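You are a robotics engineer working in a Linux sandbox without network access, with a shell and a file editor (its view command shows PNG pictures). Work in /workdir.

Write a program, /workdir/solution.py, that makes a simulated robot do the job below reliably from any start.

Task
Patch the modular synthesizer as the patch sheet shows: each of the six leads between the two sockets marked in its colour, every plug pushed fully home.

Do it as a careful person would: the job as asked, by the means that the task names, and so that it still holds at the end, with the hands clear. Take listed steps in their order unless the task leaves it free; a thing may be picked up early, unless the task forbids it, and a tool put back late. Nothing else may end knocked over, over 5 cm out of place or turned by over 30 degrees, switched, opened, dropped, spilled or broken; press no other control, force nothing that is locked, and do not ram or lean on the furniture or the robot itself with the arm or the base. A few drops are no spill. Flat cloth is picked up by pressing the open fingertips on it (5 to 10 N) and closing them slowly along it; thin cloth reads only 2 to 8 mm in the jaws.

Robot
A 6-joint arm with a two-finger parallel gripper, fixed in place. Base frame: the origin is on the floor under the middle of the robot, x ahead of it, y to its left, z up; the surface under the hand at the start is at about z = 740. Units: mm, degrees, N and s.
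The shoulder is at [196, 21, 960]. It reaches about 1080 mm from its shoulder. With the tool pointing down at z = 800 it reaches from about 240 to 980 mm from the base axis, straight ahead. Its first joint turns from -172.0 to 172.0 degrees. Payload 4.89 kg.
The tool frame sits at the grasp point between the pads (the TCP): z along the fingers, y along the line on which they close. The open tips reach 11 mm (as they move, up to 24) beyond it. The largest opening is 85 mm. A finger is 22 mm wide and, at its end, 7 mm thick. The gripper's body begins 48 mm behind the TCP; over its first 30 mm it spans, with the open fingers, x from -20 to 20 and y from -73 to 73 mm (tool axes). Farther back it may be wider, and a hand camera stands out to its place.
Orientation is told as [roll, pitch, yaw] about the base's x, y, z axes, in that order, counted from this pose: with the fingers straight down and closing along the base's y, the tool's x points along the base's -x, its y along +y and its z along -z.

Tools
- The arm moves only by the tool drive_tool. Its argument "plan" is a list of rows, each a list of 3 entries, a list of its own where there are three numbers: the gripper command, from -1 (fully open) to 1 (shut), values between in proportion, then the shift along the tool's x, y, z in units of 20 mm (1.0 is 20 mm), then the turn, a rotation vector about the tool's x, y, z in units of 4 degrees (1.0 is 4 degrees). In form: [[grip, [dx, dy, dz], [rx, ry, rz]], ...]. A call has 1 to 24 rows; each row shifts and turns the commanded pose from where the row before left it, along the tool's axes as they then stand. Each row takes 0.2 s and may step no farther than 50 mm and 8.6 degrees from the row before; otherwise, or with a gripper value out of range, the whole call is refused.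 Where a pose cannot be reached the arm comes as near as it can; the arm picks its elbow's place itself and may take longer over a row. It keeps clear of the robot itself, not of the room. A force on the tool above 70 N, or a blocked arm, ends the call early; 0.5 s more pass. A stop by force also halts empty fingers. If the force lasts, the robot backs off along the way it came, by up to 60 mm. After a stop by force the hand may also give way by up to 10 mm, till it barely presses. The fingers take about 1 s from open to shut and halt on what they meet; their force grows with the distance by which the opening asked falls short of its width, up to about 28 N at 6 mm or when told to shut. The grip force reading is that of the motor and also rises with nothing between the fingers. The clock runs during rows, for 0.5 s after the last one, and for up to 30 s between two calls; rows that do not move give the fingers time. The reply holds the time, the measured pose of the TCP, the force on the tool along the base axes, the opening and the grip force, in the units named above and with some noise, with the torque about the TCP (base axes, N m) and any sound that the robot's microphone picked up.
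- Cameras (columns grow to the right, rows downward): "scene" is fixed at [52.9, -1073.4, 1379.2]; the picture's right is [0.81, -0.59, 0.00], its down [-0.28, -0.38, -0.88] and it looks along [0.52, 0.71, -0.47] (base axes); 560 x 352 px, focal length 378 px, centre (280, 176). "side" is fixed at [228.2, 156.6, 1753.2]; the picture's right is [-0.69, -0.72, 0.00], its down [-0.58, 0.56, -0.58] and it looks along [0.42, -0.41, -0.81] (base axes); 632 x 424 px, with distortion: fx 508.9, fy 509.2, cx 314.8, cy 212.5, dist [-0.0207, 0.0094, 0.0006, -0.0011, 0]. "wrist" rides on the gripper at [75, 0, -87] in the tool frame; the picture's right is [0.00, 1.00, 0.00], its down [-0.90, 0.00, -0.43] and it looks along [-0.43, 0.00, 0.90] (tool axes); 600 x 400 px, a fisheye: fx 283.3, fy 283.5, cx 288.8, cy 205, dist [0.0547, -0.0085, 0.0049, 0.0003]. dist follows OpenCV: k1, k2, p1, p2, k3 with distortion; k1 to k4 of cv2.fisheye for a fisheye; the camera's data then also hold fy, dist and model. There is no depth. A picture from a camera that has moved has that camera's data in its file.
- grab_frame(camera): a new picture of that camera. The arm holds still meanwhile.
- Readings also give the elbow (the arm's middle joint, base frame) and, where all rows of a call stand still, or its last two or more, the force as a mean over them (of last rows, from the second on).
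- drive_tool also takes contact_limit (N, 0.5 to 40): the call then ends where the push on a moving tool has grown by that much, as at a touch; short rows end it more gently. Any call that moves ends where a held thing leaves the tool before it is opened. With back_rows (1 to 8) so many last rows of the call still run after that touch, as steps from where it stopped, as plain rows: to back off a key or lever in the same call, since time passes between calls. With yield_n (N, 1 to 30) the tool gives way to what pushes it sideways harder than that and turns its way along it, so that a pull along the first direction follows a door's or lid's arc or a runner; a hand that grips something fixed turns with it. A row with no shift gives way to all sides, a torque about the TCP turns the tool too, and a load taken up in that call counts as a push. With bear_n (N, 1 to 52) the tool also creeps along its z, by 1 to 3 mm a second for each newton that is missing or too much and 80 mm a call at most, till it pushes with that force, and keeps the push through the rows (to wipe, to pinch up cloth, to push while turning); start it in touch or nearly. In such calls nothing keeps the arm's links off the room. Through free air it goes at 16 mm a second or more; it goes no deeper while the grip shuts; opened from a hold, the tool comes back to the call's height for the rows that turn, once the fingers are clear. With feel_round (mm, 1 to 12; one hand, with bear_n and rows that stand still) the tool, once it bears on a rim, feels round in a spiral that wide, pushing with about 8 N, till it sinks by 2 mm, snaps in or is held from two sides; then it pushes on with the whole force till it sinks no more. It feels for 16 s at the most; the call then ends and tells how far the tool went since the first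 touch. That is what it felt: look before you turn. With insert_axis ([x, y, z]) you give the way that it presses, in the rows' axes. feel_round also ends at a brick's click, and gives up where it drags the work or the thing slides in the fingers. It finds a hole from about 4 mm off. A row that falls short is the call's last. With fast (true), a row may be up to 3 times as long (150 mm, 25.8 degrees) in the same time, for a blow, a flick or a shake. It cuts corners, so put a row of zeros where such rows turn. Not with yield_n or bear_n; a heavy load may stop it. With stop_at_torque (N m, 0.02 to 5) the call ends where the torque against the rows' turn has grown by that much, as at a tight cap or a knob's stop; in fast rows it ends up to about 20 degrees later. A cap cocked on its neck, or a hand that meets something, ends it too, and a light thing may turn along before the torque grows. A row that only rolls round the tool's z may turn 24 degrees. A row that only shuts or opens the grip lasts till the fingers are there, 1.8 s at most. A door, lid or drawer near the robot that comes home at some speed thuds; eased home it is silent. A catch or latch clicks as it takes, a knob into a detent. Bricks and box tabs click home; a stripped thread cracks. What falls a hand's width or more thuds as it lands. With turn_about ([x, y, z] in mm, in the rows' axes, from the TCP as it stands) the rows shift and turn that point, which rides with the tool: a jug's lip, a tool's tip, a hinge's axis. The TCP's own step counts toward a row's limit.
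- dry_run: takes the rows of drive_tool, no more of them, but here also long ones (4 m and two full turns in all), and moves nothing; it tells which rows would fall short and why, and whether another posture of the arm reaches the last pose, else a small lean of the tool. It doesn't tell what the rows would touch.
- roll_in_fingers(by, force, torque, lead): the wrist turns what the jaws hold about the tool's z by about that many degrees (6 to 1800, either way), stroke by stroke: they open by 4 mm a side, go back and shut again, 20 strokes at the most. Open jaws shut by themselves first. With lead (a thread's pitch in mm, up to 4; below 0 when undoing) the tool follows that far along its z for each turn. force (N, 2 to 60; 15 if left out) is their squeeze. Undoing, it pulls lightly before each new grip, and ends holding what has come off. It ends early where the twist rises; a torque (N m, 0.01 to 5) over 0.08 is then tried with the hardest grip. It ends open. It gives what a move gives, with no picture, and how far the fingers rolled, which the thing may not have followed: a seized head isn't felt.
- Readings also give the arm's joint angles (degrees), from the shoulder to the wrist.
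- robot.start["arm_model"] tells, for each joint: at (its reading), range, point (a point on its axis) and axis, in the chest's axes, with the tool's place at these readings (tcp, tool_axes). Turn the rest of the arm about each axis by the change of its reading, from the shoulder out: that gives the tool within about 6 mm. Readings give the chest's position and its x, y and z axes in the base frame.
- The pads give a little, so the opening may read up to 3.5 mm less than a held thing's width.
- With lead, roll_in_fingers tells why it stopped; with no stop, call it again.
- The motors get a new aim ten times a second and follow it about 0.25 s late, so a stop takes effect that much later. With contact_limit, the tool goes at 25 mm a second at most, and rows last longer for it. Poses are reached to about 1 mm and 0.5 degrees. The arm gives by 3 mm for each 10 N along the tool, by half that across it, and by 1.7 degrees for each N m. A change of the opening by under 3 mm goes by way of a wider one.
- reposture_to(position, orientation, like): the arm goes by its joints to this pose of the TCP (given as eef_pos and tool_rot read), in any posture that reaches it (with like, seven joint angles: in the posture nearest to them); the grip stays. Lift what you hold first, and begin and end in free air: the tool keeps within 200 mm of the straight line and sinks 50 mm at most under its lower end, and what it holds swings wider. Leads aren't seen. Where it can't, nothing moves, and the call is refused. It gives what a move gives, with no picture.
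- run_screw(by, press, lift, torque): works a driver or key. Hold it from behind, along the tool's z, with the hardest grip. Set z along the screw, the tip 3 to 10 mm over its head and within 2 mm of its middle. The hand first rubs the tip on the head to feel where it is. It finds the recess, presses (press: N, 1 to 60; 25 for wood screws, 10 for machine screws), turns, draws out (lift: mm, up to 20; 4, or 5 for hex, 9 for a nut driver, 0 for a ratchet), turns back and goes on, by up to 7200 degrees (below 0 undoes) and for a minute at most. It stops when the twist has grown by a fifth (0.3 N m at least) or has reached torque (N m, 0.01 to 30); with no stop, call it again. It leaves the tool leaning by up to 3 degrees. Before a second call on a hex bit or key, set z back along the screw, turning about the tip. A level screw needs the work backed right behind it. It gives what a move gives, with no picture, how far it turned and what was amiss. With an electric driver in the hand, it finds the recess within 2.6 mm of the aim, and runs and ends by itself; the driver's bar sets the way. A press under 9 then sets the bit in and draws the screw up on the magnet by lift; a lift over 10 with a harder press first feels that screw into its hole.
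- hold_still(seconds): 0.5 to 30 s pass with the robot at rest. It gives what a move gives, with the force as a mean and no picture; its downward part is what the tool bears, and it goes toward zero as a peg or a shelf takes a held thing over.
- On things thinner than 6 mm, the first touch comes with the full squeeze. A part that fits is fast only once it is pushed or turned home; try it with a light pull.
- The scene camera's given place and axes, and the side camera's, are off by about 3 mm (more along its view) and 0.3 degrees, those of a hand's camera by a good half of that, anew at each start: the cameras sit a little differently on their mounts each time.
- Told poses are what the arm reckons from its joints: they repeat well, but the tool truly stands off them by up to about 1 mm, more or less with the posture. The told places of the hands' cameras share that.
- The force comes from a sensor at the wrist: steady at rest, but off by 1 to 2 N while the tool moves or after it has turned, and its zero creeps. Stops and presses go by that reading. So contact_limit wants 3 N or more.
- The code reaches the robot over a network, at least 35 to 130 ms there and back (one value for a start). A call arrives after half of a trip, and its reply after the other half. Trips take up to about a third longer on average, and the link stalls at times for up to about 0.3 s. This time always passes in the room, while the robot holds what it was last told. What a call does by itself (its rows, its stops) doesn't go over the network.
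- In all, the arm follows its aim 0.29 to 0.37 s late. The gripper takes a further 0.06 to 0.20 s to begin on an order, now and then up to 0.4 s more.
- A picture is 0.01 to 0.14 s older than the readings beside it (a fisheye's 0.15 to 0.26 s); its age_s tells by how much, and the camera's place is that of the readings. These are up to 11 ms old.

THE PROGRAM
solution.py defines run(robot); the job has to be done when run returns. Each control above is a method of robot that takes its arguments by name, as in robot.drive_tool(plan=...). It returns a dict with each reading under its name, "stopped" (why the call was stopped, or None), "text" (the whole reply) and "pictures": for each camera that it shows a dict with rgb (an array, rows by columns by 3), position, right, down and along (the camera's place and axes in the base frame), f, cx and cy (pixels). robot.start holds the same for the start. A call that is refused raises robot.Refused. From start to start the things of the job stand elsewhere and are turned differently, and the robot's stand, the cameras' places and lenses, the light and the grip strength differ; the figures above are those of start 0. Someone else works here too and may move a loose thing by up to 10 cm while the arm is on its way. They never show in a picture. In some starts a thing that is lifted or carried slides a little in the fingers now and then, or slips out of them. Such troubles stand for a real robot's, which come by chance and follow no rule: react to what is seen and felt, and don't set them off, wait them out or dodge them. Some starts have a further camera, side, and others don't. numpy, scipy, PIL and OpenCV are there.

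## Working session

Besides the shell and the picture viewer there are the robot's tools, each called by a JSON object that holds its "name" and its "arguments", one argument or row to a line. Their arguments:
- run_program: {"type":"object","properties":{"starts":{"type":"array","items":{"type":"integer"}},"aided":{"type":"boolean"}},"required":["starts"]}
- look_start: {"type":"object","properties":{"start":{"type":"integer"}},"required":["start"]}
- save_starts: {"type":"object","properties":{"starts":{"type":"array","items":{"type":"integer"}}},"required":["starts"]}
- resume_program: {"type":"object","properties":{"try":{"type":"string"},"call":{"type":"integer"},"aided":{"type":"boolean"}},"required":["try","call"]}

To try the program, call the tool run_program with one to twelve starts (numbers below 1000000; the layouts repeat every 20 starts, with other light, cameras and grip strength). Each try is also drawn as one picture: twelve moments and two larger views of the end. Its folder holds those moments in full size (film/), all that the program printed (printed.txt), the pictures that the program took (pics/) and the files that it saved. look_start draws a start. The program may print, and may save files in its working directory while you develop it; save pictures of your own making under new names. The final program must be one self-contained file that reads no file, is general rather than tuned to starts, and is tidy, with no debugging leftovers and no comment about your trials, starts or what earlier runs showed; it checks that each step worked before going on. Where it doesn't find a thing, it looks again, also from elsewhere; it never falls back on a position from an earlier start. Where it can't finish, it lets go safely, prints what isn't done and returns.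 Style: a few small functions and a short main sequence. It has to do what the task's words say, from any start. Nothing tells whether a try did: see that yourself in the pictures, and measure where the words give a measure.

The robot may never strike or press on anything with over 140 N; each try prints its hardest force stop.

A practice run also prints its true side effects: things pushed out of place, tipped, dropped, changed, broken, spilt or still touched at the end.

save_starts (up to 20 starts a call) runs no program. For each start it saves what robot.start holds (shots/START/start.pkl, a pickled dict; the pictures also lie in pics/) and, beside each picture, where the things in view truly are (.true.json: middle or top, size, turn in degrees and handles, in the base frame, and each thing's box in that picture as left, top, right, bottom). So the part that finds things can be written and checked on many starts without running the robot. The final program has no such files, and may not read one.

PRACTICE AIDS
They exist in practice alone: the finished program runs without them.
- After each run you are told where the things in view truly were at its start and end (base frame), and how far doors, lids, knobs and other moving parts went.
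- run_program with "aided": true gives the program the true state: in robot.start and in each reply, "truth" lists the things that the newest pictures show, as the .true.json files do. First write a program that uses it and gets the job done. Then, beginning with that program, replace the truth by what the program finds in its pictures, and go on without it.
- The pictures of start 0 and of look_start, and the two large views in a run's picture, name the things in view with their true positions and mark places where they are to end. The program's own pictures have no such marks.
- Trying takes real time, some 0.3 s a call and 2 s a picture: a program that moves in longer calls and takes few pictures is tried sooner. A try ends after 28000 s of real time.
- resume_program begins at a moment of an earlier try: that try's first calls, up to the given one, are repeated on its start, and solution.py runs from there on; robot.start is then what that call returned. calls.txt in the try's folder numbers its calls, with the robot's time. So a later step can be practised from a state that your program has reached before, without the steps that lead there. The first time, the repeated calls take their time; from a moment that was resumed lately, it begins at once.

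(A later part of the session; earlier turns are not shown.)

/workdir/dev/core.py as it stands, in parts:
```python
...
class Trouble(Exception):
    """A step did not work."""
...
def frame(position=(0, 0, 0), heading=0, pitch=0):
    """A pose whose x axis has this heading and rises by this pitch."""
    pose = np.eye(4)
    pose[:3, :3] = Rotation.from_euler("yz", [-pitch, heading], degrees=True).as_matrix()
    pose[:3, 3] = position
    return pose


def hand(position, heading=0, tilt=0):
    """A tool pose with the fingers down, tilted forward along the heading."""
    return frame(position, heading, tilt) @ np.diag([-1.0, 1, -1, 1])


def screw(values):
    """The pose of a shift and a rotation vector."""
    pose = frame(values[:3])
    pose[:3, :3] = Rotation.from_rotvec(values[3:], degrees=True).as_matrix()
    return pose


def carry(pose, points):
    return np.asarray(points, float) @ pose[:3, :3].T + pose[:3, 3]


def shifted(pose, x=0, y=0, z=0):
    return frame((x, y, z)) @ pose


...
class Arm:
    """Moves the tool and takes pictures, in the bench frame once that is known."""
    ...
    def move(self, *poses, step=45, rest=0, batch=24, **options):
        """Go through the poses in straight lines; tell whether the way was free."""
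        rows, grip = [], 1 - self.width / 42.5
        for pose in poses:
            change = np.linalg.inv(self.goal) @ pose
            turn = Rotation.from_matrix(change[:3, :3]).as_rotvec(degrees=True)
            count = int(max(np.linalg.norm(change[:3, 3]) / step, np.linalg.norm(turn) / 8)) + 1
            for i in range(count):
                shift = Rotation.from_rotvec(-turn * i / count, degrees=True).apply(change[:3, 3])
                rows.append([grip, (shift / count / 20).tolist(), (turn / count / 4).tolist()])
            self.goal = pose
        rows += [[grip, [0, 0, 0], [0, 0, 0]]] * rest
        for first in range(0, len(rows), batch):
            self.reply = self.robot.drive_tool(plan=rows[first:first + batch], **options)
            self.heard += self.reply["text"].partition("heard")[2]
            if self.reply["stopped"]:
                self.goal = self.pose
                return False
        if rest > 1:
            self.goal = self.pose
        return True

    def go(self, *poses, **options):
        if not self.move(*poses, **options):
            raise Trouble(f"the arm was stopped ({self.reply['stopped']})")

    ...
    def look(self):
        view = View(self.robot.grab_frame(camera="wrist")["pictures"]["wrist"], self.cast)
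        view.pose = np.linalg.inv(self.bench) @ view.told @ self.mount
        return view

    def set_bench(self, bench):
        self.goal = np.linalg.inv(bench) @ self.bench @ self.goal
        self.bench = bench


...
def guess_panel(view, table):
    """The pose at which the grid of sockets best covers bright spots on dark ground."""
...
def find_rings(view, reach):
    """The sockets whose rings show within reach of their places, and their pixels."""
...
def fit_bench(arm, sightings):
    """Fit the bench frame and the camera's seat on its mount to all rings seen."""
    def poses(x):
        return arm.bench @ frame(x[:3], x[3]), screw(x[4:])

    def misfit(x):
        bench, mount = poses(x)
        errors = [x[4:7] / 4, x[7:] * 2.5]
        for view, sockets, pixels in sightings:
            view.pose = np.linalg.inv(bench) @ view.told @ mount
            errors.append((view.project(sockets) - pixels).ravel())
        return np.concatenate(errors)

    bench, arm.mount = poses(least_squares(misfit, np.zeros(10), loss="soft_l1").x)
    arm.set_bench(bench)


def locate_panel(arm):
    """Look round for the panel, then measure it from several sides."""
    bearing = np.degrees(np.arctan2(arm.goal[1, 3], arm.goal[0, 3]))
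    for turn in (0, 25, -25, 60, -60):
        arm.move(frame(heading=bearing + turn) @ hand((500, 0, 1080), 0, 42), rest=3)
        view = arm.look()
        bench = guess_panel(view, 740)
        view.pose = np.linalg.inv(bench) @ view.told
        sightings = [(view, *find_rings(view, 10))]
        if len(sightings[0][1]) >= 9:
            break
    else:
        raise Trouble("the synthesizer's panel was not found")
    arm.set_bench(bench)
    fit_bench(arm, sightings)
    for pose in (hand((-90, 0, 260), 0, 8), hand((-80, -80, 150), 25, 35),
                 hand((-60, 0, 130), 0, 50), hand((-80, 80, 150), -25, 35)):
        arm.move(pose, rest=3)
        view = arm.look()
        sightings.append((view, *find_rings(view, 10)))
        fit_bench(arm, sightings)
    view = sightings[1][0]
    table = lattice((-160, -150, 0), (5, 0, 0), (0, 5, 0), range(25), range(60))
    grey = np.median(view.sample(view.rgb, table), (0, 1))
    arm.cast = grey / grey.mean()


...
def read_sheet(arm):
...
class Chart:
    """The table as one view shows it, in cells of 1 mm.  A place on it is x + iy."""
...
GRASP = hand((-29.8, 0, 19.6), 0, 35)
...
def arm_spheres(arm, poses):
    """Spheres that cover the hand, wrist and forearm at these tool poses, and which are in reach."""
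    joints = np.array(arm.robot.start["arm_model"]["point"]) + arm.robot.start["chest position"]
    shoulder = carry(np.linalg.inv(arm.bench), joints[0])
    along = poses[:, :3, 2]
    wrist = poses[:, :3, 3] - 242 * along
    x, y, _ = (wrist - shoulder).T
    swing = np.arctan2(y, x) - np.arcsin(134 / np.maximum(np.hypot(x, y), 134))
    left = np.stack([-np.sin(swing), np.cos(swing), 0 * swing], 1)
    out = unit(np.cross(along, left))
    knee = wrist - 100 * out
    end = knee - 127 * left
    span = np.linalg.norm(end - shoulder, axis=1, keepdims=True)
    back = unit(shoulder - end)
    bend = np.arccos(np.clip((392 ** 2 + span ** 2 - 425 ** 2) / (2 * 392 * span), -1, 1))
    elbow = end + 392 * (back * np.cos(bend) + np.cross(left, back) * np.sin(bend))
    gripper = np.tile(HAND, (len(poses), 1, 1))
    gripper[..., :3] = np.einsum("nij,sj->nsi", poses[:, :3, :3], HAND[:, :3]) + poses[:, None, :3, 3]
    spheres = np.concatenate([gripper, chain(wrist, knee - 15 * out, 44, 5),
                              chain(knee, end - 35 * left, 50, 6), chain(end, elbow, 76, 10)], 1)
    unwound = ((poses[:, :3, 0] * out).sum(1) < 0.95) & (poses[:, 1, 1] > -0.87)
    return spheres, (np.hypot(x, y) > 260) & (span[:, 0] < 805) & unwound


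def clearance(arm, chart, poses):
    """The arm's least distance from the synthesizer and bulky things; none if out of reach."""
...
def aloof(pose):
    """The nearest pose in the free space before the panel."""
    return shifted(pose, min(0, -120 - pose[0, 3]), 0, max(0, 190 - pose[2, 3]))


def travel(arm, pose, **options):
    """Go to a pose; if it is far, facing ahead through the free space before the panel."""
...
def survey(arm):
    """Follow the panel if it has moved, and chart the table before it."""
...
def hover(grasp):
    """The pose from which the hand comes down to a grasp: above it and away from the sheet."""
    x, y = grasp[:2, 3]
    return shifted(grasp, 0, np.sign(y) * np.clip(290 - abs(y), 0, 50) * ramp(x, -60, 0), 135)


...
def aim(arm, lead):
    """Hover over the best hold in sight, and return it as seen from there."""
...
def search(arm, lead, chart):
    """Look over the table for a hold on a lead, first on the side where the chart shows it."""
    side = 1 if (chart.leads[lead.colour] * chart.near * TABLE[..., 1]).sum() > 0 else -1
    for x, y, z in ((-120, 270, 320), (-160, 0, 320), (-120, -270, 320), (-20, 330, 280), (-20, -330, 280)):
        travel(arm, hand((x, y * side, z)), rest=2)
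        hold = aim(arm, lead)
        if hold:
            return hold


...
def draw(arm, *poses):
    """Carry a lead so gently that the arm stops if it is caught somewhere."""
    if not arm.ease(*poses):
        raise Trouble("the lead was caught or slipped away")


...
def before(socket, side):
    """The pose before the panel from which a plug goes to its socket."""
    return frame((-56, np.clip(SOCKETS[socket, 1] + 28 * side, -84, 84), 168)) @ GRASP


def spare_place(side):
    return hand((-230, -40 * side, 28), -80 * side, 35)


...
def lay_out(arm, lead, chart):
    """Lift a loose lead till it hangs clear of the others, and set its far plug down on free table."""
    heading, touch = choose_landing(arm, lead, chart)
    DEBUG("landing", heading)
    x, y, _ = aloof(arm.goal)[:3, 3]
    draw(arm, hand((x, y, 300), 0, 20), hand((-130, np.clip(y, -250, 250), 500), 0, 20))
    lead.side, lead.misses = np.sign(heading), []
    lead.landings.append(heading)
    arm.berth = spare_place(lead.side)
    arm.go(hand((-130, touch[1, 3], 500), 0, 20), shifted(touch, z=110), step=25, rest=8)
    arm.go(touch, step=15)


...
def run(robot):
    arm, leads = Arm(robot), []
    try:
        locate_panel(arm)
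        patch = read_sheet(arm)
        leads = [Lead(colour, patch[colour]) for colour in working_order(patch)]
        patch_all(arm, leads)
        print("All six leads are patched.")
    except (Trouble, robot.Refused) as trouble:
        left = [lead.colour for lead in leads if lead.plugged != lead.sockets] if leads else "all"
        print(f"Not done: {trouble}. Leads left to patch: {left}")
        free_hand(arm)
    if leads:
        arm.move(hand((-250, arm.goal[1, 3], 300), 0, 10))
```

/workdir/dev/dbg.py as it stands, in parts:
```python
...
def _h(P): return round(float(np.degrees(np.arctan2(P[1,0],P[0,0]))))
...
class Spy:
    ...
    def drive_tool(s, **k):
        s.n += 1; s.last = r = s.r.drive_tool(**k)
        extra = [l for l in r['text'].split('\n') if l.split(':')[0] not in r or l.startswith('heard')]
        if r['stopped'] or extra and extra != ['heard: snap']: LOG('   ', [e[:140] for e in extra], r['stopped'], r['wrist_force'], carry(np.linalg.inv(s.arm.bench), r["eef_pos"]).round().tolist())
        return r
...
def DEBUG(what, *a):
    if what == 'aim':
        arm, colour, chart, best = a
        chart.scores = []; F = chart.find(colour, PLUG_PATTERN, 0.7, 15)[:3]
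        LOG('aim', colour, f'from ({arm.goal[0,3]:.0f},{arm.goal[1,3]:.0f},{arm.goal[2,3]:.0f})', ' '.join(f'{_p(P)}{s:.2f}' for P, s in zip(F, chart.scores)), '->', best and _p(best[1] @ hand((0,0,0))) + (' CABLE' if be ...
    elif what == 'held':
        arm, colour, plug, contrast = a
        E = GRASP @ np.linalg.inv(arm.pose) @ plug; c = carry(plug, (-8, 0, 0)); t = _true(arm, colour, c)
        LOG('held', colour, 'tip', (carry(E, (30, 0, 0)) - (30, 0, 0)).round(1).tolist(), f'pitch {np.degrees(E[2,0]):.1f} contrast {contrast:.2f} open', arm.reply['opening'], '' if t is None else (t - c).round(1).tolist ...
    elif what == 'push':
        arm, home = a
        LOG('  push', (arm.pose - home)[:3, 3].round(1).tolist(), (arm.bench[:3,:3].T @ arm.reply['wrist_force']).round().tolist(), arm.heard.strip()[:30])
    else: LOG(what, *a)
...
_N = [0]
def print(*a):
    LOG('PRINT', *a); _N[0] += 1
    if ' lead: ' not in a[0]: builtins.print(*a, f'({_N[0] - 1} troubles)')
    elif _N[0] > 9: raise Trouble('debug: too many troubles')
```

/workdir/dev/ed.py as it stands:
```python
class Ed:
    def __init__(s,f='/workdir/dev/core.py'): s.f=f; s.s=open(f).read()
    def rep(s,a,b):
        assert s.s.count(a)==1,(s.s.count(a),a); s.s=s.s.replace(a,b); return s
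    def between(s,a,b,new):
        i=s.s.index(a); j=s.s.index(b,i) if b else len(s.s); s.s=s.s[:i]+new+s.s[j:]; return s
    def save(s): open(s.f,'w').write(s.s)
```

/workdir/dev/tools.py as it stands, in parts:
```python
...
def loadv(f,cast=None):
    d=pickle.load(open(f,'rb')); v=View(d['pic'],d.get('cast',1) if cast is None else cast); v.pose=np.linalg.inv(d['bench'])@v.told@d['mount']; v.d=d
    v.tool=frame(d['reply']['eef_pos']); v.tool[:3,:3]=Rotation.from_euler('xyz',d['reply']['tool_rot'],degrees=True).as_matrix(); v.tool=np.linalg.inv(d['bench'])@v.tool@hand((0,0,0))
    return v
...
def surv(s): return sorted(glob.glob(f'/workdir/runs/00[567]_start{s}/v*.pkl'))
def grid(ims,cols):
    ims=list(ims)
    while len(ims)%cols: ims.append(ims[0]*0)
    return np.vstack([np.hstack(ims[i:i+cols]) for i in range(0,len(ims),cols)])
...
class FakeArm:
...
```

View /workdir/tmp/a.png

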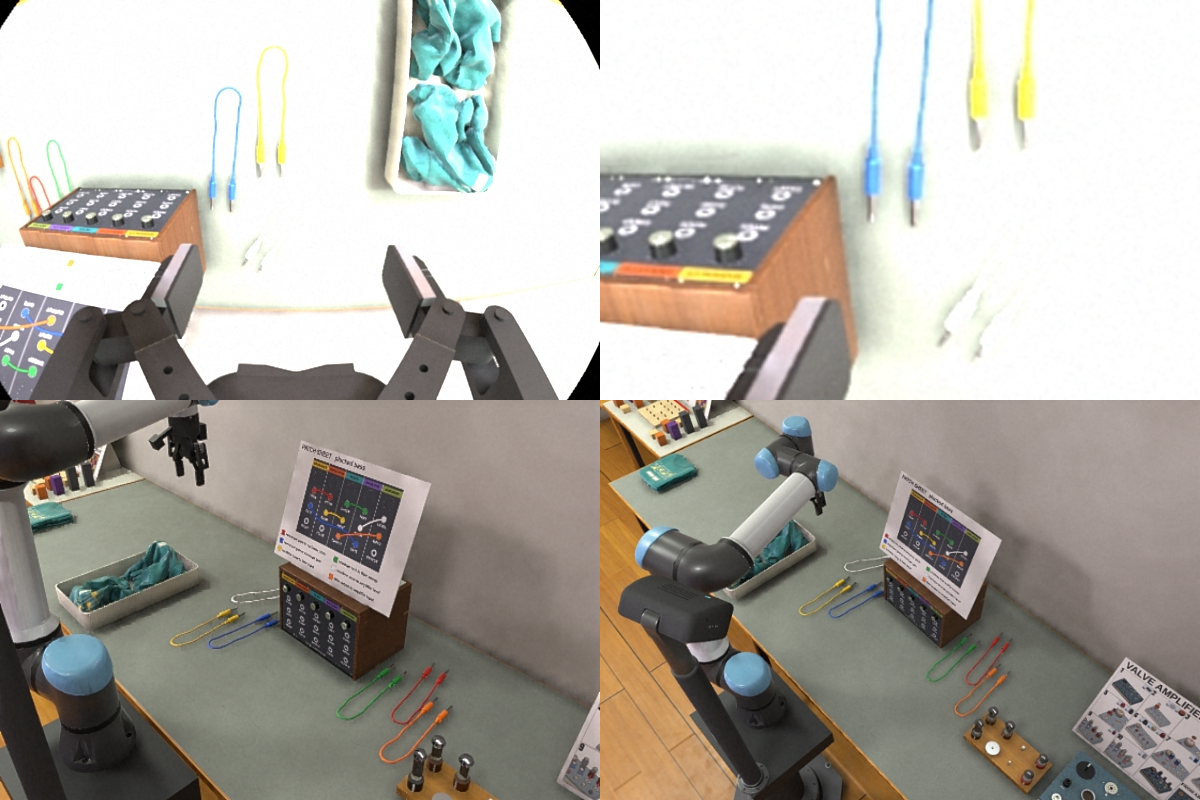

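```bash
cd /workdir/dev; python3 - <<'E'
from ed import *
e=Ed()
e.rep("""            if self.reply["stopped"]:
""","""            if self.reply["stopped"] or "out of reach" in self.reply["text"]:
""")
e.rep("""f"the arm was stopped ({self.reply['stopped']})")""","""f"the arm was stopped ({self.reply['stopped'] or 'out of reach'})")""")
e.save()
e=Ed('/workdir/dev/dbg.py')
e.rep("or l.startswith('heard')]","or l.startswith(('heard', 'out of'))]").rep("[e[:140] for e in extra]","[e.replace(', approached as far as the arm can','')[:140] for e in extra]")
e.rep("    elif _N[0] > 9:","    elif _N[0] > 9 or SPY.n > 900:")
e.rep("    if what == 'aim':","    if SPY.n > 900: raise Trouble('debug: too long')\n    if what == 'aim':")
e.save()
E
cd ..; cat dev/core.py > solution.py; cat >> solution.py <<'E'

def run(robot):
    arm = Arm(robot); M = robot.start['arm_model']
    def fk(q):
        T = np.eye(4)
        for a, p, ax, x in zip(M['at'], M['point'], M['axis'], q):
            T = T @ frame(p) @ screw(np.r_[0, 0, 0, np.array(ax) * (x - a)]) @ frame(-np.array(p))
        P = frame(M['tcp']); P[:3, :3] = np.transpose(M['tool_axes'])
        return frame(robot.start['chest position']) @ T @ P
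    first = True
    for j4 in (75, 125):
      out = []
      for j1 in range(-120, 121, 20):
        q0 = np.array(M['at']); q1 = np.array([j1, 12, 0, j4, j4 + 12 + 20, 90, 0])
        Q = list(np.linspace(q0, q1, 9)[1:]) + [q1 - (0, k, 0, 0, k, 0, 0) for k in range(3, 49, 3)]
        rows = []; last = arm.pose
        for q in Q:
            c = np.linalg.inv(last) @ fk(q); last = fk(q)
            rows.append([-1, (c[:3, 3] / 20).tolist(), (Rotation.from_matrix(c[:3, :3]).as_rotvec(degrees=True) / 4).tolist()])
        r = robot.dry_run(plan=rows)
        import re
        m = re.search(r'row (\d+)', r['text'])
        if m and first: print(r['text'][:300], list(r)); first = False
        out.append(f"{j1}:{Q[int(m[1]) - 1][1]:.0f}{'' if 'body' in r['text'] else '?'}" if m else f'{j1}:ok')
      print(j4, ' '.join(out))
E
```

```text
(no output)
```

{"name": "run_program", "arguments": {
  "starts": [214],
  "aided": true
}}

```text
start 214: the program ran to its end; ended at 4 s after 26 calls; force stops 0; side effects: none; picture: runs/021_start214/film.png
truly, at the start (base frame, mm): red patch lead middle [544.0, 541.0, 745.0]; red plug middle [507.0, 658.0, 746.0], turned 5.0 degrees; red plug middle [557.0, 673.0, 747.0], turned -3.0 degrees; blue patch lead middle [52.0, 442.0, 743.0]; blue plug middle [51.0, 569.0, 747.0], turned -8.0 degrees; blue plug middle [90.0, 563.0, 746.0], turned -8.0 degrees; yellow patch lead middle [50.0, 661.0, 743.0]; yellow plug middle [29.0, 785.0, 746.0], turned 0.0 degrees; yellow plug middle [69.0, 786.0, 746.0], turned 0.0 degrees; green patch lead middle [467.0, 431.0, 743.0]; green plug middle [426.0, 550.0, 746.0], turned 10.0 degrees; green plug middle [466.0, 557.0, 746.0], turned 10.0 degrees; white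 patch lead middle [6.0, 581.0, 743.0]; white plug middle [-50.0, 692.0, 746.0], turned 21.0 degrees; white plug middle [-12.0, 707.0, 746.0], turned 21.0 degrees; orange patch lead middle [576.0, 596.0, 744.0]
truly, at the end (base frame, mm): red patch lead middle [544.0, 541.0, 745.0]; red plug middle [507.0, 658.0, 746.0], turned 5.0 degrees; red plug middle [557.0, 673.0, 747.0], turned -3.0 degrees; blue patch lead middle [52.0, 442.0, 743.0]; blue plug middle [51.0, 569.0, 747.0], turned -8.0 degrees; blue plug middle [90.0, 563.0, 746.0], turned -8.0 degrees; yellow patch lead middle [50.0, 661.0, 743.0]; yellow plug middle [29.0, 785.0, 746.0], turned 0.0 degrees; yellow plug middle [69.0, 786.0, 746.0], turned 0.0 degrees; green patch lead middle [467.0, 431.0, 743.0]; green plug middle [426.0, 550.0, 746.0], turned 10.0 degrees; green plug middle [466.0, 557.0, 746.0], turned 10.0 degrees; white patch lead middle [6.0, 581.0, 743.0]; white plug middle [-50.0, 692.0, 746.0], turned 21.0 degrees; white plug middle [-12.0, 707.0, 746.0], turned 21.0 degrees; orange patch lead middle [576.0, 596.0, 744.0]
would fall short: row 8, 9, 10, 11, 12, 13, 14, 15, 16, 17, 18, 19, 20, 21, 22, 23, 24 (row 8: the arm would meet the robot's body; short by 71.0 mm and 5.0 degrees; another posture of the arm reaches the last pose) ['stopped', 'text', 'would fall short', 'truth', 'pictures']
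75 -120:12 -100:-6 -80:-18 -60:ok -40:ok -20:ok 0:ok 20:ok 40:-21 60:-18 80:-15 100:-9 120:0
125 -120:12 -100:ok -80:ok -60:ok -40:ok -20:ok 0:ok 20:ok 40:-21 60:-18 80:-15 100:-9 120:0
```

```bash
cd /workdir/dev; python3 - <<'E'
from ed import *
e=Ed()
e.rep("""    return spheres, (np.hypot(x, y) > 260) & (span[:, 0] < 805) & unwound
""","""    turned = abs(swing + np.arctan2(arm.bench[1, 0], arm.bench[0, 0]))
    off_mast = np.cross(elbow - shoulder, left)[:, 2] > 94 * turned - 210
    return spheres, (np.hypot(x, y) > 260) & (span[:, 0] < 805) & unwound & off_mast
""")
e.between("def locate_panel(arm):","    arm.set_bench(bench)\n    fit_bench",'''def look_round(arm):
    """Views over the table at several bearings from the robot, the nearest first."""
    def bearing():
        return np.degrees(np.arctan2(arm.goal[1, 3], arm.goal[0, 3]))

    for end in sorted(range(-60, 41, 20), key=lambda end: abs(end - bearing())):
        arc = [frame(heading=angle) @ hand((500, 0, 1130)) for angle in np.linspace(bearing(), end, 4)]
        arm.move(*arc, frame(heading=end) @ hand((500, 0, 1080), 0, 42), rest=3)
        yield arm.look()


def locate_panel(arm):
    """Find the panel, then measure it from several sides."""
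    for view in look_round(arm):
        bench = guess_panel(view, 740)
        view.pose = np.linalg.inv(bench) @ view.told
        sightings = [(view, *find_rings(view, 10))]
        if len(sightings[0][1]) >= 9:
            break
    else:
        raise Trouble("the synthesizer's panel was not found")
''')
e.save()
E
cd ..; cat > dev/t38.py <<'E'
from tools import *
for s in range(20):
    v=loadv(surv(s)[-1]); arm=FakeArm(s,v)
    P={f'loc{i}':p for i,p in enumerate((hand((-90, 0, 260), 0, 8), hand((-80, -80, 150), 25, 35),hand((-60, 0, 130), 0, 50), hand((-80, 80, 150), -25, 35)))}
    P.update({f'sheet{x},{y}':hand((x,y,470),0,50) for x,y in ((-110, 0), (-80, 30), (-80, -30))})
    P.update({f'search{p}':hand(p) for p in ((-120, 270, 320), (-160, 0, 320), (-120, -270, 320), (-20, 330, 280), (-20, -330, 280))})
    for y in (1,-1):
        P[f'spare{y}']=spare_place(y); P[f'sparehover{y}']=hover(spare_place(y)); P[f'park{y}']=hand((-250,84*y,300),0,10)
        P[f'before{y}']=before(2-2*y,y)
    for y in (-300,-150,0,150,300):
        P[f'top{y}']=hand((-130,y,500),0,20)
        for x in (-150,-200,-280): P[f'L{x},{y}']=hand((x,y,300),0,20)
    ok=arm_spheres(arm,np.array(list(P.values())))[1]
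    A={}
    for side in (1,-1):
        A[side]=[a for a in range(70,151,10) for touch in [hand(carry(frame((-150,84*side,0),side*a),(280,0,390))+(60,0,0),0,20)] if arm_spheres(arm,np.array([touch,shifted(touch,z=110)]))[1].all()]
    print(s,' '.join(k for k,o in zip(P,ok) if not o),'| landings',{k:max(a,default=None) for k,a in A.items()})
E
python3 dev/t38.py
```

```text
0 search(-20, -330, 280) park1 L-280,0 L-200,150 L-280,150 top300 L-150,300 L-200,300 L-280,300 | landings {1: 90, -1: 150}
1  | landings {1: 150, -1: 150}
2 sheet-110,0 sheet-80,30 sheet-80,-30 park1 park-1 L-200,-150 L-280,-150 L-200,0 L-280,0 L-200,150 L-280,150 L-280,300 | landings {1: 120, -1: 130}
3 sheet-110,0 sheet-80,-30 park1 park-1 L-280,-300 L-200,-150 L-280,-150 L-200,0 L-280,0 L-280,150 | landings {1: 130, -1: 120}
4 park1 L-280,0 L-280,150 L-280,300 | landings {1: 120, -1: 150}
5 search(-20, -330, 280) park1 L-280,0 L-200,150 L-280,150 L-200,300 L-280,300 | landings {1: 100, -1: 150}
6 search(-20, -330, 280) | landings {1: 150, -1: 150}
7 L-280,0 L-280,150 | landings {1: 130, -1: 150}
8 search(-20, -330, 280) | landings {1: 140, -1: 150}
9 park1 L-280,0 L-200,150 L-280,150 L-200,300 L-280,300 | landings {1: 100, -1: 150}
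10 park1 L-280,0 L-280,150 L-280,300 | landings {1: 120, -1: 150}
11 L-280,0 L-280,150 L-280,300 | landings {1: 120, -1: 150}
12 L-280,0 | landings {1: 150, -1: 140}
13 L-280,-150 L-280,0 L-280,150 | landings {1: 140, -1: 140}
14 park1 L-280,0 L-200,150 L-280,150 L-200,300 L-280,300 | landings {1: 100, -1: 150}
15 park1 L-280,0 L-200,150 L-280,150 L-280,300 | landings {1: 110, -1: 150}
16 park1 L-280,0 L-200,150 L-280,150 L-200,300 L-280,300 | landings {1: 100, -1: 150}
17 L-280,0 | landings {1: 140, -1: 150}
18 sheet-110,0 park1 L-280,-150 L-280,0 L-280,150 L-280,300 | landings {1: 120, -1: 140}
19 search(-20, -330, 280) | landings {1: 150, -1: 150}
```

```bash
cd /workdir/dev; python3 - <<'E'
from ed import *
e=Ed()
e.rep("""    turned = abs(swing + np.arctan2(arm.bench[1, 0], arm.bench[0, 0]))
    off_mast = np.cross(elbow - shoulder, left)[:, 2] > 94 * turned - 210
""","""    turn = np.degrees(swing + np.arctan2(arm.bench[1, 0], arm.bench[0, 0]))
    off_mast = (abs(turn + 22) < 45) | (np.cross(elbow - shoulder, left)[:, 2] > 1.64 * abs(turn) - 210)
""")
e.save()
E
cd ..; sed -i 's/for x in (-150,-200,-280)/for x in (-150,-170,-200)/' dev/t38.py; python3 dev/t38.py
```

```text
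0 search(-20, -330, 280) | landings {1: 110, -1: 150}
1  | landings {1: 150, -1: 150}
2  | landings {1: 140, -1: 130}
3  | landings {1: 140, -1: 120}
4  | landings {1: 130, -1: 150}
5 search(-20, -330, 280) | landings {1: 120, -1: 150}
6 search(-20, -330, 280) | landings {1: 150, -1: 150}
7  | landings {1: 140, -1: 150}
8 search(-20, -330, 280) | landings {1: 150, -1: 150}
9  | landings {1: 110, -1: 150}
10  | landings {1: 130, -1: 150}
11  | landings {1: 140, -1: 150}
12  | landings {1: 150, -1: 140}
13  | landings {1: 150, -1: 140}
14 park1 L-200,150 L-170,300 L-200,300 | landings {1: 100, -1: 150}
15  | landings {1: 120, -1: 150}
16  | landings {1: 120, -1: 150}
17  | landings {1: 150, -1: 150}
18 sheet-110,0 park1 | landings {1: 150, -1: 140}
19 search(-20, -330, 280) | landings {1: 150, -1: 150}
```

```bash
cd /workdir/dev; python3 - <<'E'
from ed import *
e=Ed()
e.rep("""    x, y, _ = aloof(arm.goal)[:3, 3]
    draw(arm, hand((x, y, 300), 0, 20),""","""    y = arm.goal[1, 3]
    draw(arm, hand((-130, y, 300), 0, 20),""")
e.rep("""        travel(arm, hand((x, y * side, z)), rest=2)
        hold = aim(arm, lead)
        if hold:
            return hold
""","""        pose = hand((x, y * side, z))
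        if clearance(arm, chart, [pose]) > 0:
            travel(arm, pose, rest=2)
            if hold := aim(arm, lead):
                return hold
""")
e.rep("hand((-250, arm.goal[1, 3], 300), 0, 10)","hand((-200, arm.goal[1, 3], 300))")
e.save()
E
cd ..
cat dev/core.py dev/dbg.py > solution.py; cat >> solution.py <<'E'

def _run(robot):
    arm = Arm(robot); locate_panel(arm)
    try: builtins.print(read_sheet(arm))
    except Trouble as t: builtins.print(t)
    chart = survey(arm)
    for side in (1, -1):
        travel(arm, hand((-120, 270 * side, 320)), rest=2); chart = Chart(arm.look(), arm.pose)
        yaw = _h(arm.bench); seen = set()
        for t in list(SPY.frame['truth']):
            if not t['name'].endswith(' plug') or t['name'] in seen: continue
            c = carry(np.linalg.inv(arm.bench), t['centre'])
            if c[1] * side < 0: continue
            h = (t['yaw'] + 90 - yaw + 90) % 180 - 90
            for back in (0, 40, 80, 120):
                g = frame((c[0], c[1], 6.5), h) @ frame((8 - back, 0, 0)) @ GRASP
                if clearance(arm, chart, [hover(g)]) > 8:
                    travel(arm, hover(g), rest=2); arm.look(); seen.add(t['name']); break
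    travel(arm, hand((-160, 0, 320)))
E
cp solution.py dev/collect.py
```

```text
(no output)
```

{"name": "run_program", "arguments": {
  "starts": [203,226,211,251,229,34],
  "aided": true
}}

```text
start 203: the program ran to its end; ended at 60 s after 35 calls; force stops 0; side effects: none; picture: runs/022_start203/film.png
truly, at the start (base frame, mm): red patch lead middle [694.0, -357.0, 743.0]; red plug middle [814.0, -319.0, 746.0], turned -82.0 degrees; red plug middle [820.0, -359.0, 746.0], turned -82.0 degrees; blue patch lead middle [540.0, 158.0, 743.0]; blue plug middle [666.0, 162.0, 746.0], turned -97.0 degrees; blue plug middle [661.0, 122.0, 746.0], turned -97.0 degrees; yellow patch lead middle [466.0, 245.0, 743.0]; yellow plug middle [591.0, 263.0, 746.0], turned -91.0 degrees; yellow plug middle [590.0, 222.0, 746.0], turned -91.0 degrees; green patch lead middle [606.0, -265.0, 743.0]; green plug middle [730.0, -243.0, 746.0], turned -89.0 degrees; green plug middle [731.0, -283.0, 746.0], turned -89.0 degrees; white patch lead middle [714.0, 272.0, 743.0]; white plug middle [831.0, 224.0, 746.0], turned -121.0 degrees; white plug middle [810.0, 190.0, 746.0], turned -121.0 degrees; orange patch lead middle [585.0, -418.0, 743.0]
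truly, at the end (base frame, mm): red patch lead middle [694.0, -357.0, 743.0]; red plug middle [814.0, -319.0, 746.0], turned -82.0 degrees; red plug middle [820.0, -359.0, 746.0], turned -82.0 degrees; blue patch lead middle [540.0, 158.0, 743.0]; blue plug middle [666.0, 162.0, 746.0], turned -97.0 degrees; blue plug middle [661.0, 122.0, 746.0], turned -97.0 degrees; yellow patch lead middle [466.0, 245.0, 743.0]; yellow plug middle [591.0, 263.0, 746.0], turned -91.0 degrees; yellow plug middle [590.0, 222.0, 746.0], turned -91.0 degrees; green patch lead middle [606.0, -265.0, 743.0]; green plug middle [730.0, -243.0, 746.0], turned -89.0 degrees; green plug middle [731.0, -283.0, 746.0], turned -89.0 degrees; white patch lead middle [714.0, 272.0, 743.0]; orange patch lead middle [585.0, -418.0, 743.0]; orange plug middle [709.0, -394.0, 746.0], turned -88.0 degrees; orange plug middle [710.0, -434.0, 746.0], turned -88.0 degrees
the patch sheet could not be read

start 226: the program ran to its end; ended at 52 s after 29 calls; force stops 0; side effects: none; picture: runs/022_start226/film.png
truly, at the start (base frame, mm): red patch lead middle [730.0, -305.0, 744.0]; red plug middle [853.0, -264.0, 746.0], turned -80.0 degrees; red plug middle [854.0, -310.0, 747.0], turned -79.0 degrees; blue patch lead middle [671.0, 60.0, 743.0]; blue plug middle [793.0, 94.0, 746.0], turned -83.0 degrees; blue plug middle [798.0, 54.0, 746.0], turned -83.0 degrees; yellow patch lead middle [898.0, 406.0, 745.0]; yellow plug middle [1017.0, 412.0, 748.0], turned 99.0 degrees; yellow plug middle [1019.0, 369.0, 746.0], turned 71.0 degrees; green patch lead middle [839.0, -310.0, 743.0]; green plug middle [944.0, -241.0, 746.0], turned -65.0 degrees; green plug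 middle [961.0, -278.0, 746.0], turned -67.0 degrees; white patch lead middle [909.0, 334.0, 743.0]; white plug middle [1033.0, 291.0, 746.0], turned -118.0 degrees; white plug middle [1003.0, 262.0, 746.0], turned -111.0 degrees; orange patch lead middle [772.0, -376.0, 743.0]
truly, at the end (base frame, mm): red patch lead middle [730.0, -305.0, 744.0]; red plug middle [853.0, -264.0, 746.0], turned -80.0 degrees; red plug middle [854.0, -310.0, 747.0], turned -79.0 degrees; blue patch lead middle [671.0, 60.0, 743.0]; blue plug middle [793.0, 94.0, 746.0], turned -83.0 degrees; blue plug middle [798.0, 54.0, 746.0], turned -83.0 degrees; yellow patch lead middle [898.0, 406.0, 745.0]; yellow plug middle [1017.0, 412.0, 748.0], turned 99.0 degrees; yellow plug middle [1019.0, 369.0, 746.0], turned 71.0 degrees; green patch lead middle [839.0, -310.0, 743.0]; green plug middle [944.0, -241.0, 746.0], turned -65.0 degrees; green plug middle [961.0, -278.0, 746.0], turned -67.0 degrees; white patch lead middle [909.0, 334.0, 743.0]; white plug middle [1033.0, 291.0, 746.0], turned -118.0 degrees; white plug middle [1003.0, 262.0, 746.0], turned -111.0 degrees; orange patch lead middle [772.0, -376.0, 743.0]
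{'white': {8, 4}, 'red': {0, 1}, 'orange': {9, 12}, 'yellow': {6, 7}, 'green': {2, 3}, 'blue': {5, 13}}

start 211: the program ran to its end; ended at 54 s after 29 calls; force stops 0; side effects: none; picture: runs/022_start211/film.png
truly, at the start (base frame, mm): red patch lead middle [647.0, -494.0, 743.0]; red plug middle [770.0, -463.0, 746.0], turned -85.0 degrees; red plug middle [773.0, -502.0, 746.0], turned -85.0 degrees; blue patch lead middle [685.0, -21.0, 743.0]; blue plug middle [809.0, 3.0, 746.0], turned -88.0 degrees; yellow patch lead middle [737.0, 186.0, 743.0]; yellow plug middle [862.0, 206.0, 746.0], turned -90.0 degrees; yellow plug middle [862.0, 166.0, 746.0], turned -90.0 degrees; green patch lead middle [758.0, -384.0, 743.0]; green plug middle [882.0, -411.0, 746.0], turned -111.0 degrees; green plug middle [865.0, -447.0, 746.0], turned -112.0 degrees; white patch lead middle [705.0, 108.0, 743.0]; white plug middle [830.0, 123.0, 746.0], turned -92.0 degrees; white plug middle [828.0, 83.0, 746.0], turned -92.0 degrees; orange patch lead middle [754.0, -540.0, 743.0]; orange plug middle [881.0, -532.0, 746.0], turned -101.0 degrees
truly, at the end (base frame, mm): red patch lead middle [647.0, -494.0, 743.0]; red plug middle [770.0, -463.0, 746.0], turned -85.0 degrees; red plug middle [773.0, -502.0, 746.0], turned -85.0 degrees; blue patch lead middle [685.0, -21.0, 743.0]; yellow patch lead middle [737.0, 186.0, 743.0]; yellow plug middle [862.0, 206.0, 746.0], turned -90.0 degrees; yellow plug middle [862.0, 166.0, 746.0], turned -90.0 degrees; green patch lead middle [758.0, -384.0, 743.0]; green plug middle [882.0, -411.0, 746.0], turned -111.0 degrees; green plug middle [865.0, -447.0, 746.0], turned -112.0 degrees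; white patch lead middle [705.0, 108.0, 743.0]; white plug middle [830.0, 123.0, 746.0], turned -92.0 degrees; white plug middle [828.0, 83.0, 746.0], turned -92.0 degrees; orange patch lead middle [754.0, -540.0, 743.0]; orange plug middle [881.0, -532.0, 746.0], turned -101.0 degrees; orange plug middle [874.0, -571.0, 746.0], turned -101.0 degrees
{'white': {8, 4}, 'red': {0, 1}, 'orange': {9, 12}, 'yellow': {6, 7}, 'green': {2, 3}, 'blue': {5, 13}}

start 251: the program ran to its end; ended at 63 s after 31 calls; force stops 0; side effects: none; picture: runs/022_start251/film.png
truly, at the start (base frame, mm): red patch lead middle [647.0, -494.0, 743.0]; red plug middle [770.0, -463.0, 746.0], turned -85.0 degrees; red plug middle [773.0, -502.0, 746.0], turned -85.0 degrees; blue patch lead middle [685.0, -21.0, 743.0]; blue plug middle [809.0, 3.0, 746.0], turned -88.0 degrees; blue plug middle [811.0, -37.0, 746.0], turned -88.0 degrees; yellow patch lead middle [737.0, 186.0, 743.0]; yellow plug middle [862.0, 206.0, 746.0], turned -90.0 degrees; yellow plug middle [862.0, 166.0, 746.0], turned -90.0 degrees; green patch lead middle [758.0, -384.0, 743.0]; white patch lead middle [705.0, 108.0, 743.0]; white plug middle [830.0, 123.0, 746.0], turned -92.0 degrees; white plug middle [828.0, 83.0, 746.0], turned -92.0 degrees; orange patch lead middle [754.0, -540.0, 743.0]; orange plug middle [874.0, -571.0, 746.0], turned -101.0 degrees; teal t-shirt middle [429.0, 419.0, 773.0], its own corners (two of the hem, then the upper outer ends) [[455.0, 398.0, 746.0], [466.0, 423.0, 746.0], [417.0, 505.0, 745.0], [516.0, 343.0, 745.0]], the middle of its top edge [414.0, 368.0, 746.0], 22% lying open
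truly, at the end (base frame, mm): red patch lead middle [647.0, -494.0, 743.0]; red plug middle [770.0, -463.0, 746.0], turned -85.0 degrees; red plug middle [773.0, -502.0, 746.0], turned -85.0 degrees; blue patch lead middle [685.0, -21.0, 743.0]; blue plug middle [809.0, 3.0, 746.0], turned -88.0 degrees; blue plug middle [811.0, -37.0, 746.0], turned -88.0 degrees; yellow patch lead middle [737.0, 186.0, 743.0]; yellow plug middle [862.0, 206.0, 746.0], turned -90.0 degrees; yellow plug middle [862.0, 166.0, 746.0], turned -90.0 degrees; green patch lead middle [758.0, -384.0, 743.0]; white patch lead middle [705.0, 108.0, 743.0]; white plug middle [830.0, 123.0, 746.0], turned -92.0 degrees; white plug middle [828.0, 83.0, 746.0], turned -92.0 degrees; orange patch lead middle [754.0, -540.0, 743.0]; orange plug middle [881.0, -532.0, 746.0], turned -101.0 degrees; orange plug middle [874.0, -571.0, 746.0], turned -101.0 degrees
{'white': {8, 4}, 'red': {0, 1}, 'orange': {9, 12}, 'yellow': {6, 7}, 'green': {2, 3}, 'blue': {5, 13}}

start 229: the program ran to its end; ended at 53 s after 29 calls; force stops 0; side effects: none; picture: runs/022_start229/film.png
truly, at the start (base frame, mm): red patch lead middle [589.0, -574.0, 743.0]; red plug middle [716.0, -566.0, 746.0], turned -96.0 degrees; red plug middle [712.0, -608.0, 747.0], turned -94.0 degrees; blue patch lead middle [572.0, -110.0, 743.0]; blue plug middle [698.0, -95.0, 746.0], turned -92.0 degrees; blue plug middle [696.0, -135.0, 746.0], turned -92.0 degrees; yellow patch lead middle [560.0, 109.0, 743.0]; yellow plug middle [685.0, 93.0, 746.0], turned -106.0 degrees; yellow plug middle [674.0, 55.0, 746.0], turned -106.0 degrees; green patch lead middle [569.0, -504.0, 743.0]; green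 plug middle [694.0, -491.0, 746.0], turned -93.0 degrees; green plug middle [692.0, -531.0, 746.0], turned -93.0 degrees; white patch lead middle [703.0, -25.0, 743.0]; white plug middle [828.0, -13.0, 746.0], turned -94.0 degrees; white plug middle [826.0, -53.0, 746.0], turned -94.0 degrees; orange patch lead middle [659.0, -638.0, 744.0]
truly, at the end (base frame, mm): red patch lead middle [589.0, -574.0, 743.0]; red plug middle [716.0, -566.0, 746.0], turned -96.0 degrees; red plug middle [712.0, -608.0, 747.0], turned -94.0 degrees; blue patch lead middle [572.0, -110.0, 743.0]; blue plug middle [698.0, -95.0, 746.0], turned -92.0 degrees; blue plug middle [696.0, -135.0, 746.0], turned -92.0 degrees; yellow patch lead middle [560.0, 109.0, 743.0]; yellow plug middle [685.0, 93.0, 746.0], turned -106.0 degrees; yellow plug middle [674.0, 55.0, 746.0], turned -106.0 degrees; green patch lead middle [569.0, -504.0, 743.0]; green plug middle [694.0, -491.0, 746.0], turned -93.0 degrees; green plug middle [692.0, -531.0, 746.0], turned -93.0 degrees; white patch lead middle [703.0, -25.0, 743.0]; white plug middle [828.0, -13.0, 746.0], turned -94.0 degrees; white plug middle [826.0, -53.0, 746.0], turned -94.0 degrees; orange patch lead middle [659.0, -638.0, 744.0]
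{'white': {8, 4}, 'red': {0, 1}, 'orange': {9, 12}, 'yellow': {6, 7}, 'green': {2, 3}, 'blue': {13, 5}}

start 34: the program ran to its end; ended at 51 s after 30 calls; force stops 0; side effects: none; picture: runs/022_start34/film.png
truly, at the start (base frame, mm): red patch lead middle [544.0, 541.0, 745.0]; red plug middle [507.0, 658.0, 746.0], turned 5.0 degrees; red plug middle [558.0, 672.0, 747.0], turned -3.0 degrees; blue patch lead middle [52.0, 442.0, 743.0]; blue plug middle [51.0, 569.0, 747.0], turned -8.0 degrees; blue plug middle [91.0, 563.0, 746.0], turned -8.0 degrees; yellow patch lead middle [50.0, 661.0, 743.0]; yellow plug middle [30.0, 785.0, 746.0], turned 0.0 degrees; yellow plug middle [70.0, 785.0, 746.0], turned 0.0 degrees; green patch lead middle [467.0, 430.0, 743.0]; green plug middle [426.0, 550.0, 746.0], turned 10.0 degrees; green plug middle [466.0, 557.0, 746.0], turned 10.0 degrees; white patch lead middle [6.0, 581.0, 743.0]; white plug middle [-49.0, 692.0, 746.0], turned 21.0 degrees; white plug middle [-12.0, 707.0, 746.0], turned 21.0 degrees; orange patch lead middle [576.0, 596.0, 744.0]
truly, at the end (base frame, mm): red patch lead middle [544.0, 541.0, 745.0]; red plug middle [507.0, 658.0, 746.0], turned 5.0 degrees; red plug middle [558.0, 672.0, 747.0], turned -3.0 degrees; blue patch lead middle [52.0, 442.0, 743.0]; blue plug middle [51.0, 569.0, 747.0], turned -8.0 degrees; blue plug middle [91.0, 563.0, 746.0], turned -8.0 degrees; yellow patch lead middle [50.0, 661.0, 743.0]; yellow plug middle [30.0, 785.0, 746.0], turned 0.0 degrees; yellow plug middle [70.0, 785.0, 746.0], turned 0.0 degrees; green patch lead middle [467.0, 430.0, 743.0]; green plug middle [426.0, 550.0, 746.0], turned 10.0 degrees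; green plug middle [466.0, 557.0, 746.0], turned 10.0 degrees; white patch lead middle [6.0, 581.0, 743.0]; white plug middle [-49.0, 692.0, 746.0], turned 21.0 degrees; white plug middle [-12.0, 707.0, 746.0], turned 21.0 degrees; orange patch lead middle [576.0, 596.0, 744.0]
{'white': {8, 4}, 'red': {0, 1}, 'orange': {9, 12}, 'yellow': {6, 7}, 'green': {2, 3}, 'blue': {5, 13}}
```

```bash
cd /workdir; cat runs/022_start*/log.txt | grep -v END; cat > dev/t39.py <<'E'
from tools import *
ims=[]
for c in (4,8,12,18,20,22,24,26,30):
    v=loadv(f'/workdir/runs/022_start203/v{c:03d}.pkl'); im=cv2.resize(v.d['pic']['rgb'],(400,267),interpolation=cv2.INTER_AREA); cv2.putText(im,str(c),(190,260),0,.5,(0,255,255),1); ims.append(im)
save('a.png',grid(ims,3))
E
python3 dev/t39.py
```

```text
[18 24s] shift [0. 0. 0.] 1.0
[14 20s] shift [0. 0. 0.] 1.0
[14 20s] shift [0. 0. 0.] 1.0
[14 20s] shift [0. 0. 0.] 1.0
[18 31s] shift [0. 0. 0.] 1.0
[15 24s] shift [0. 0. 0.] 1.0
```

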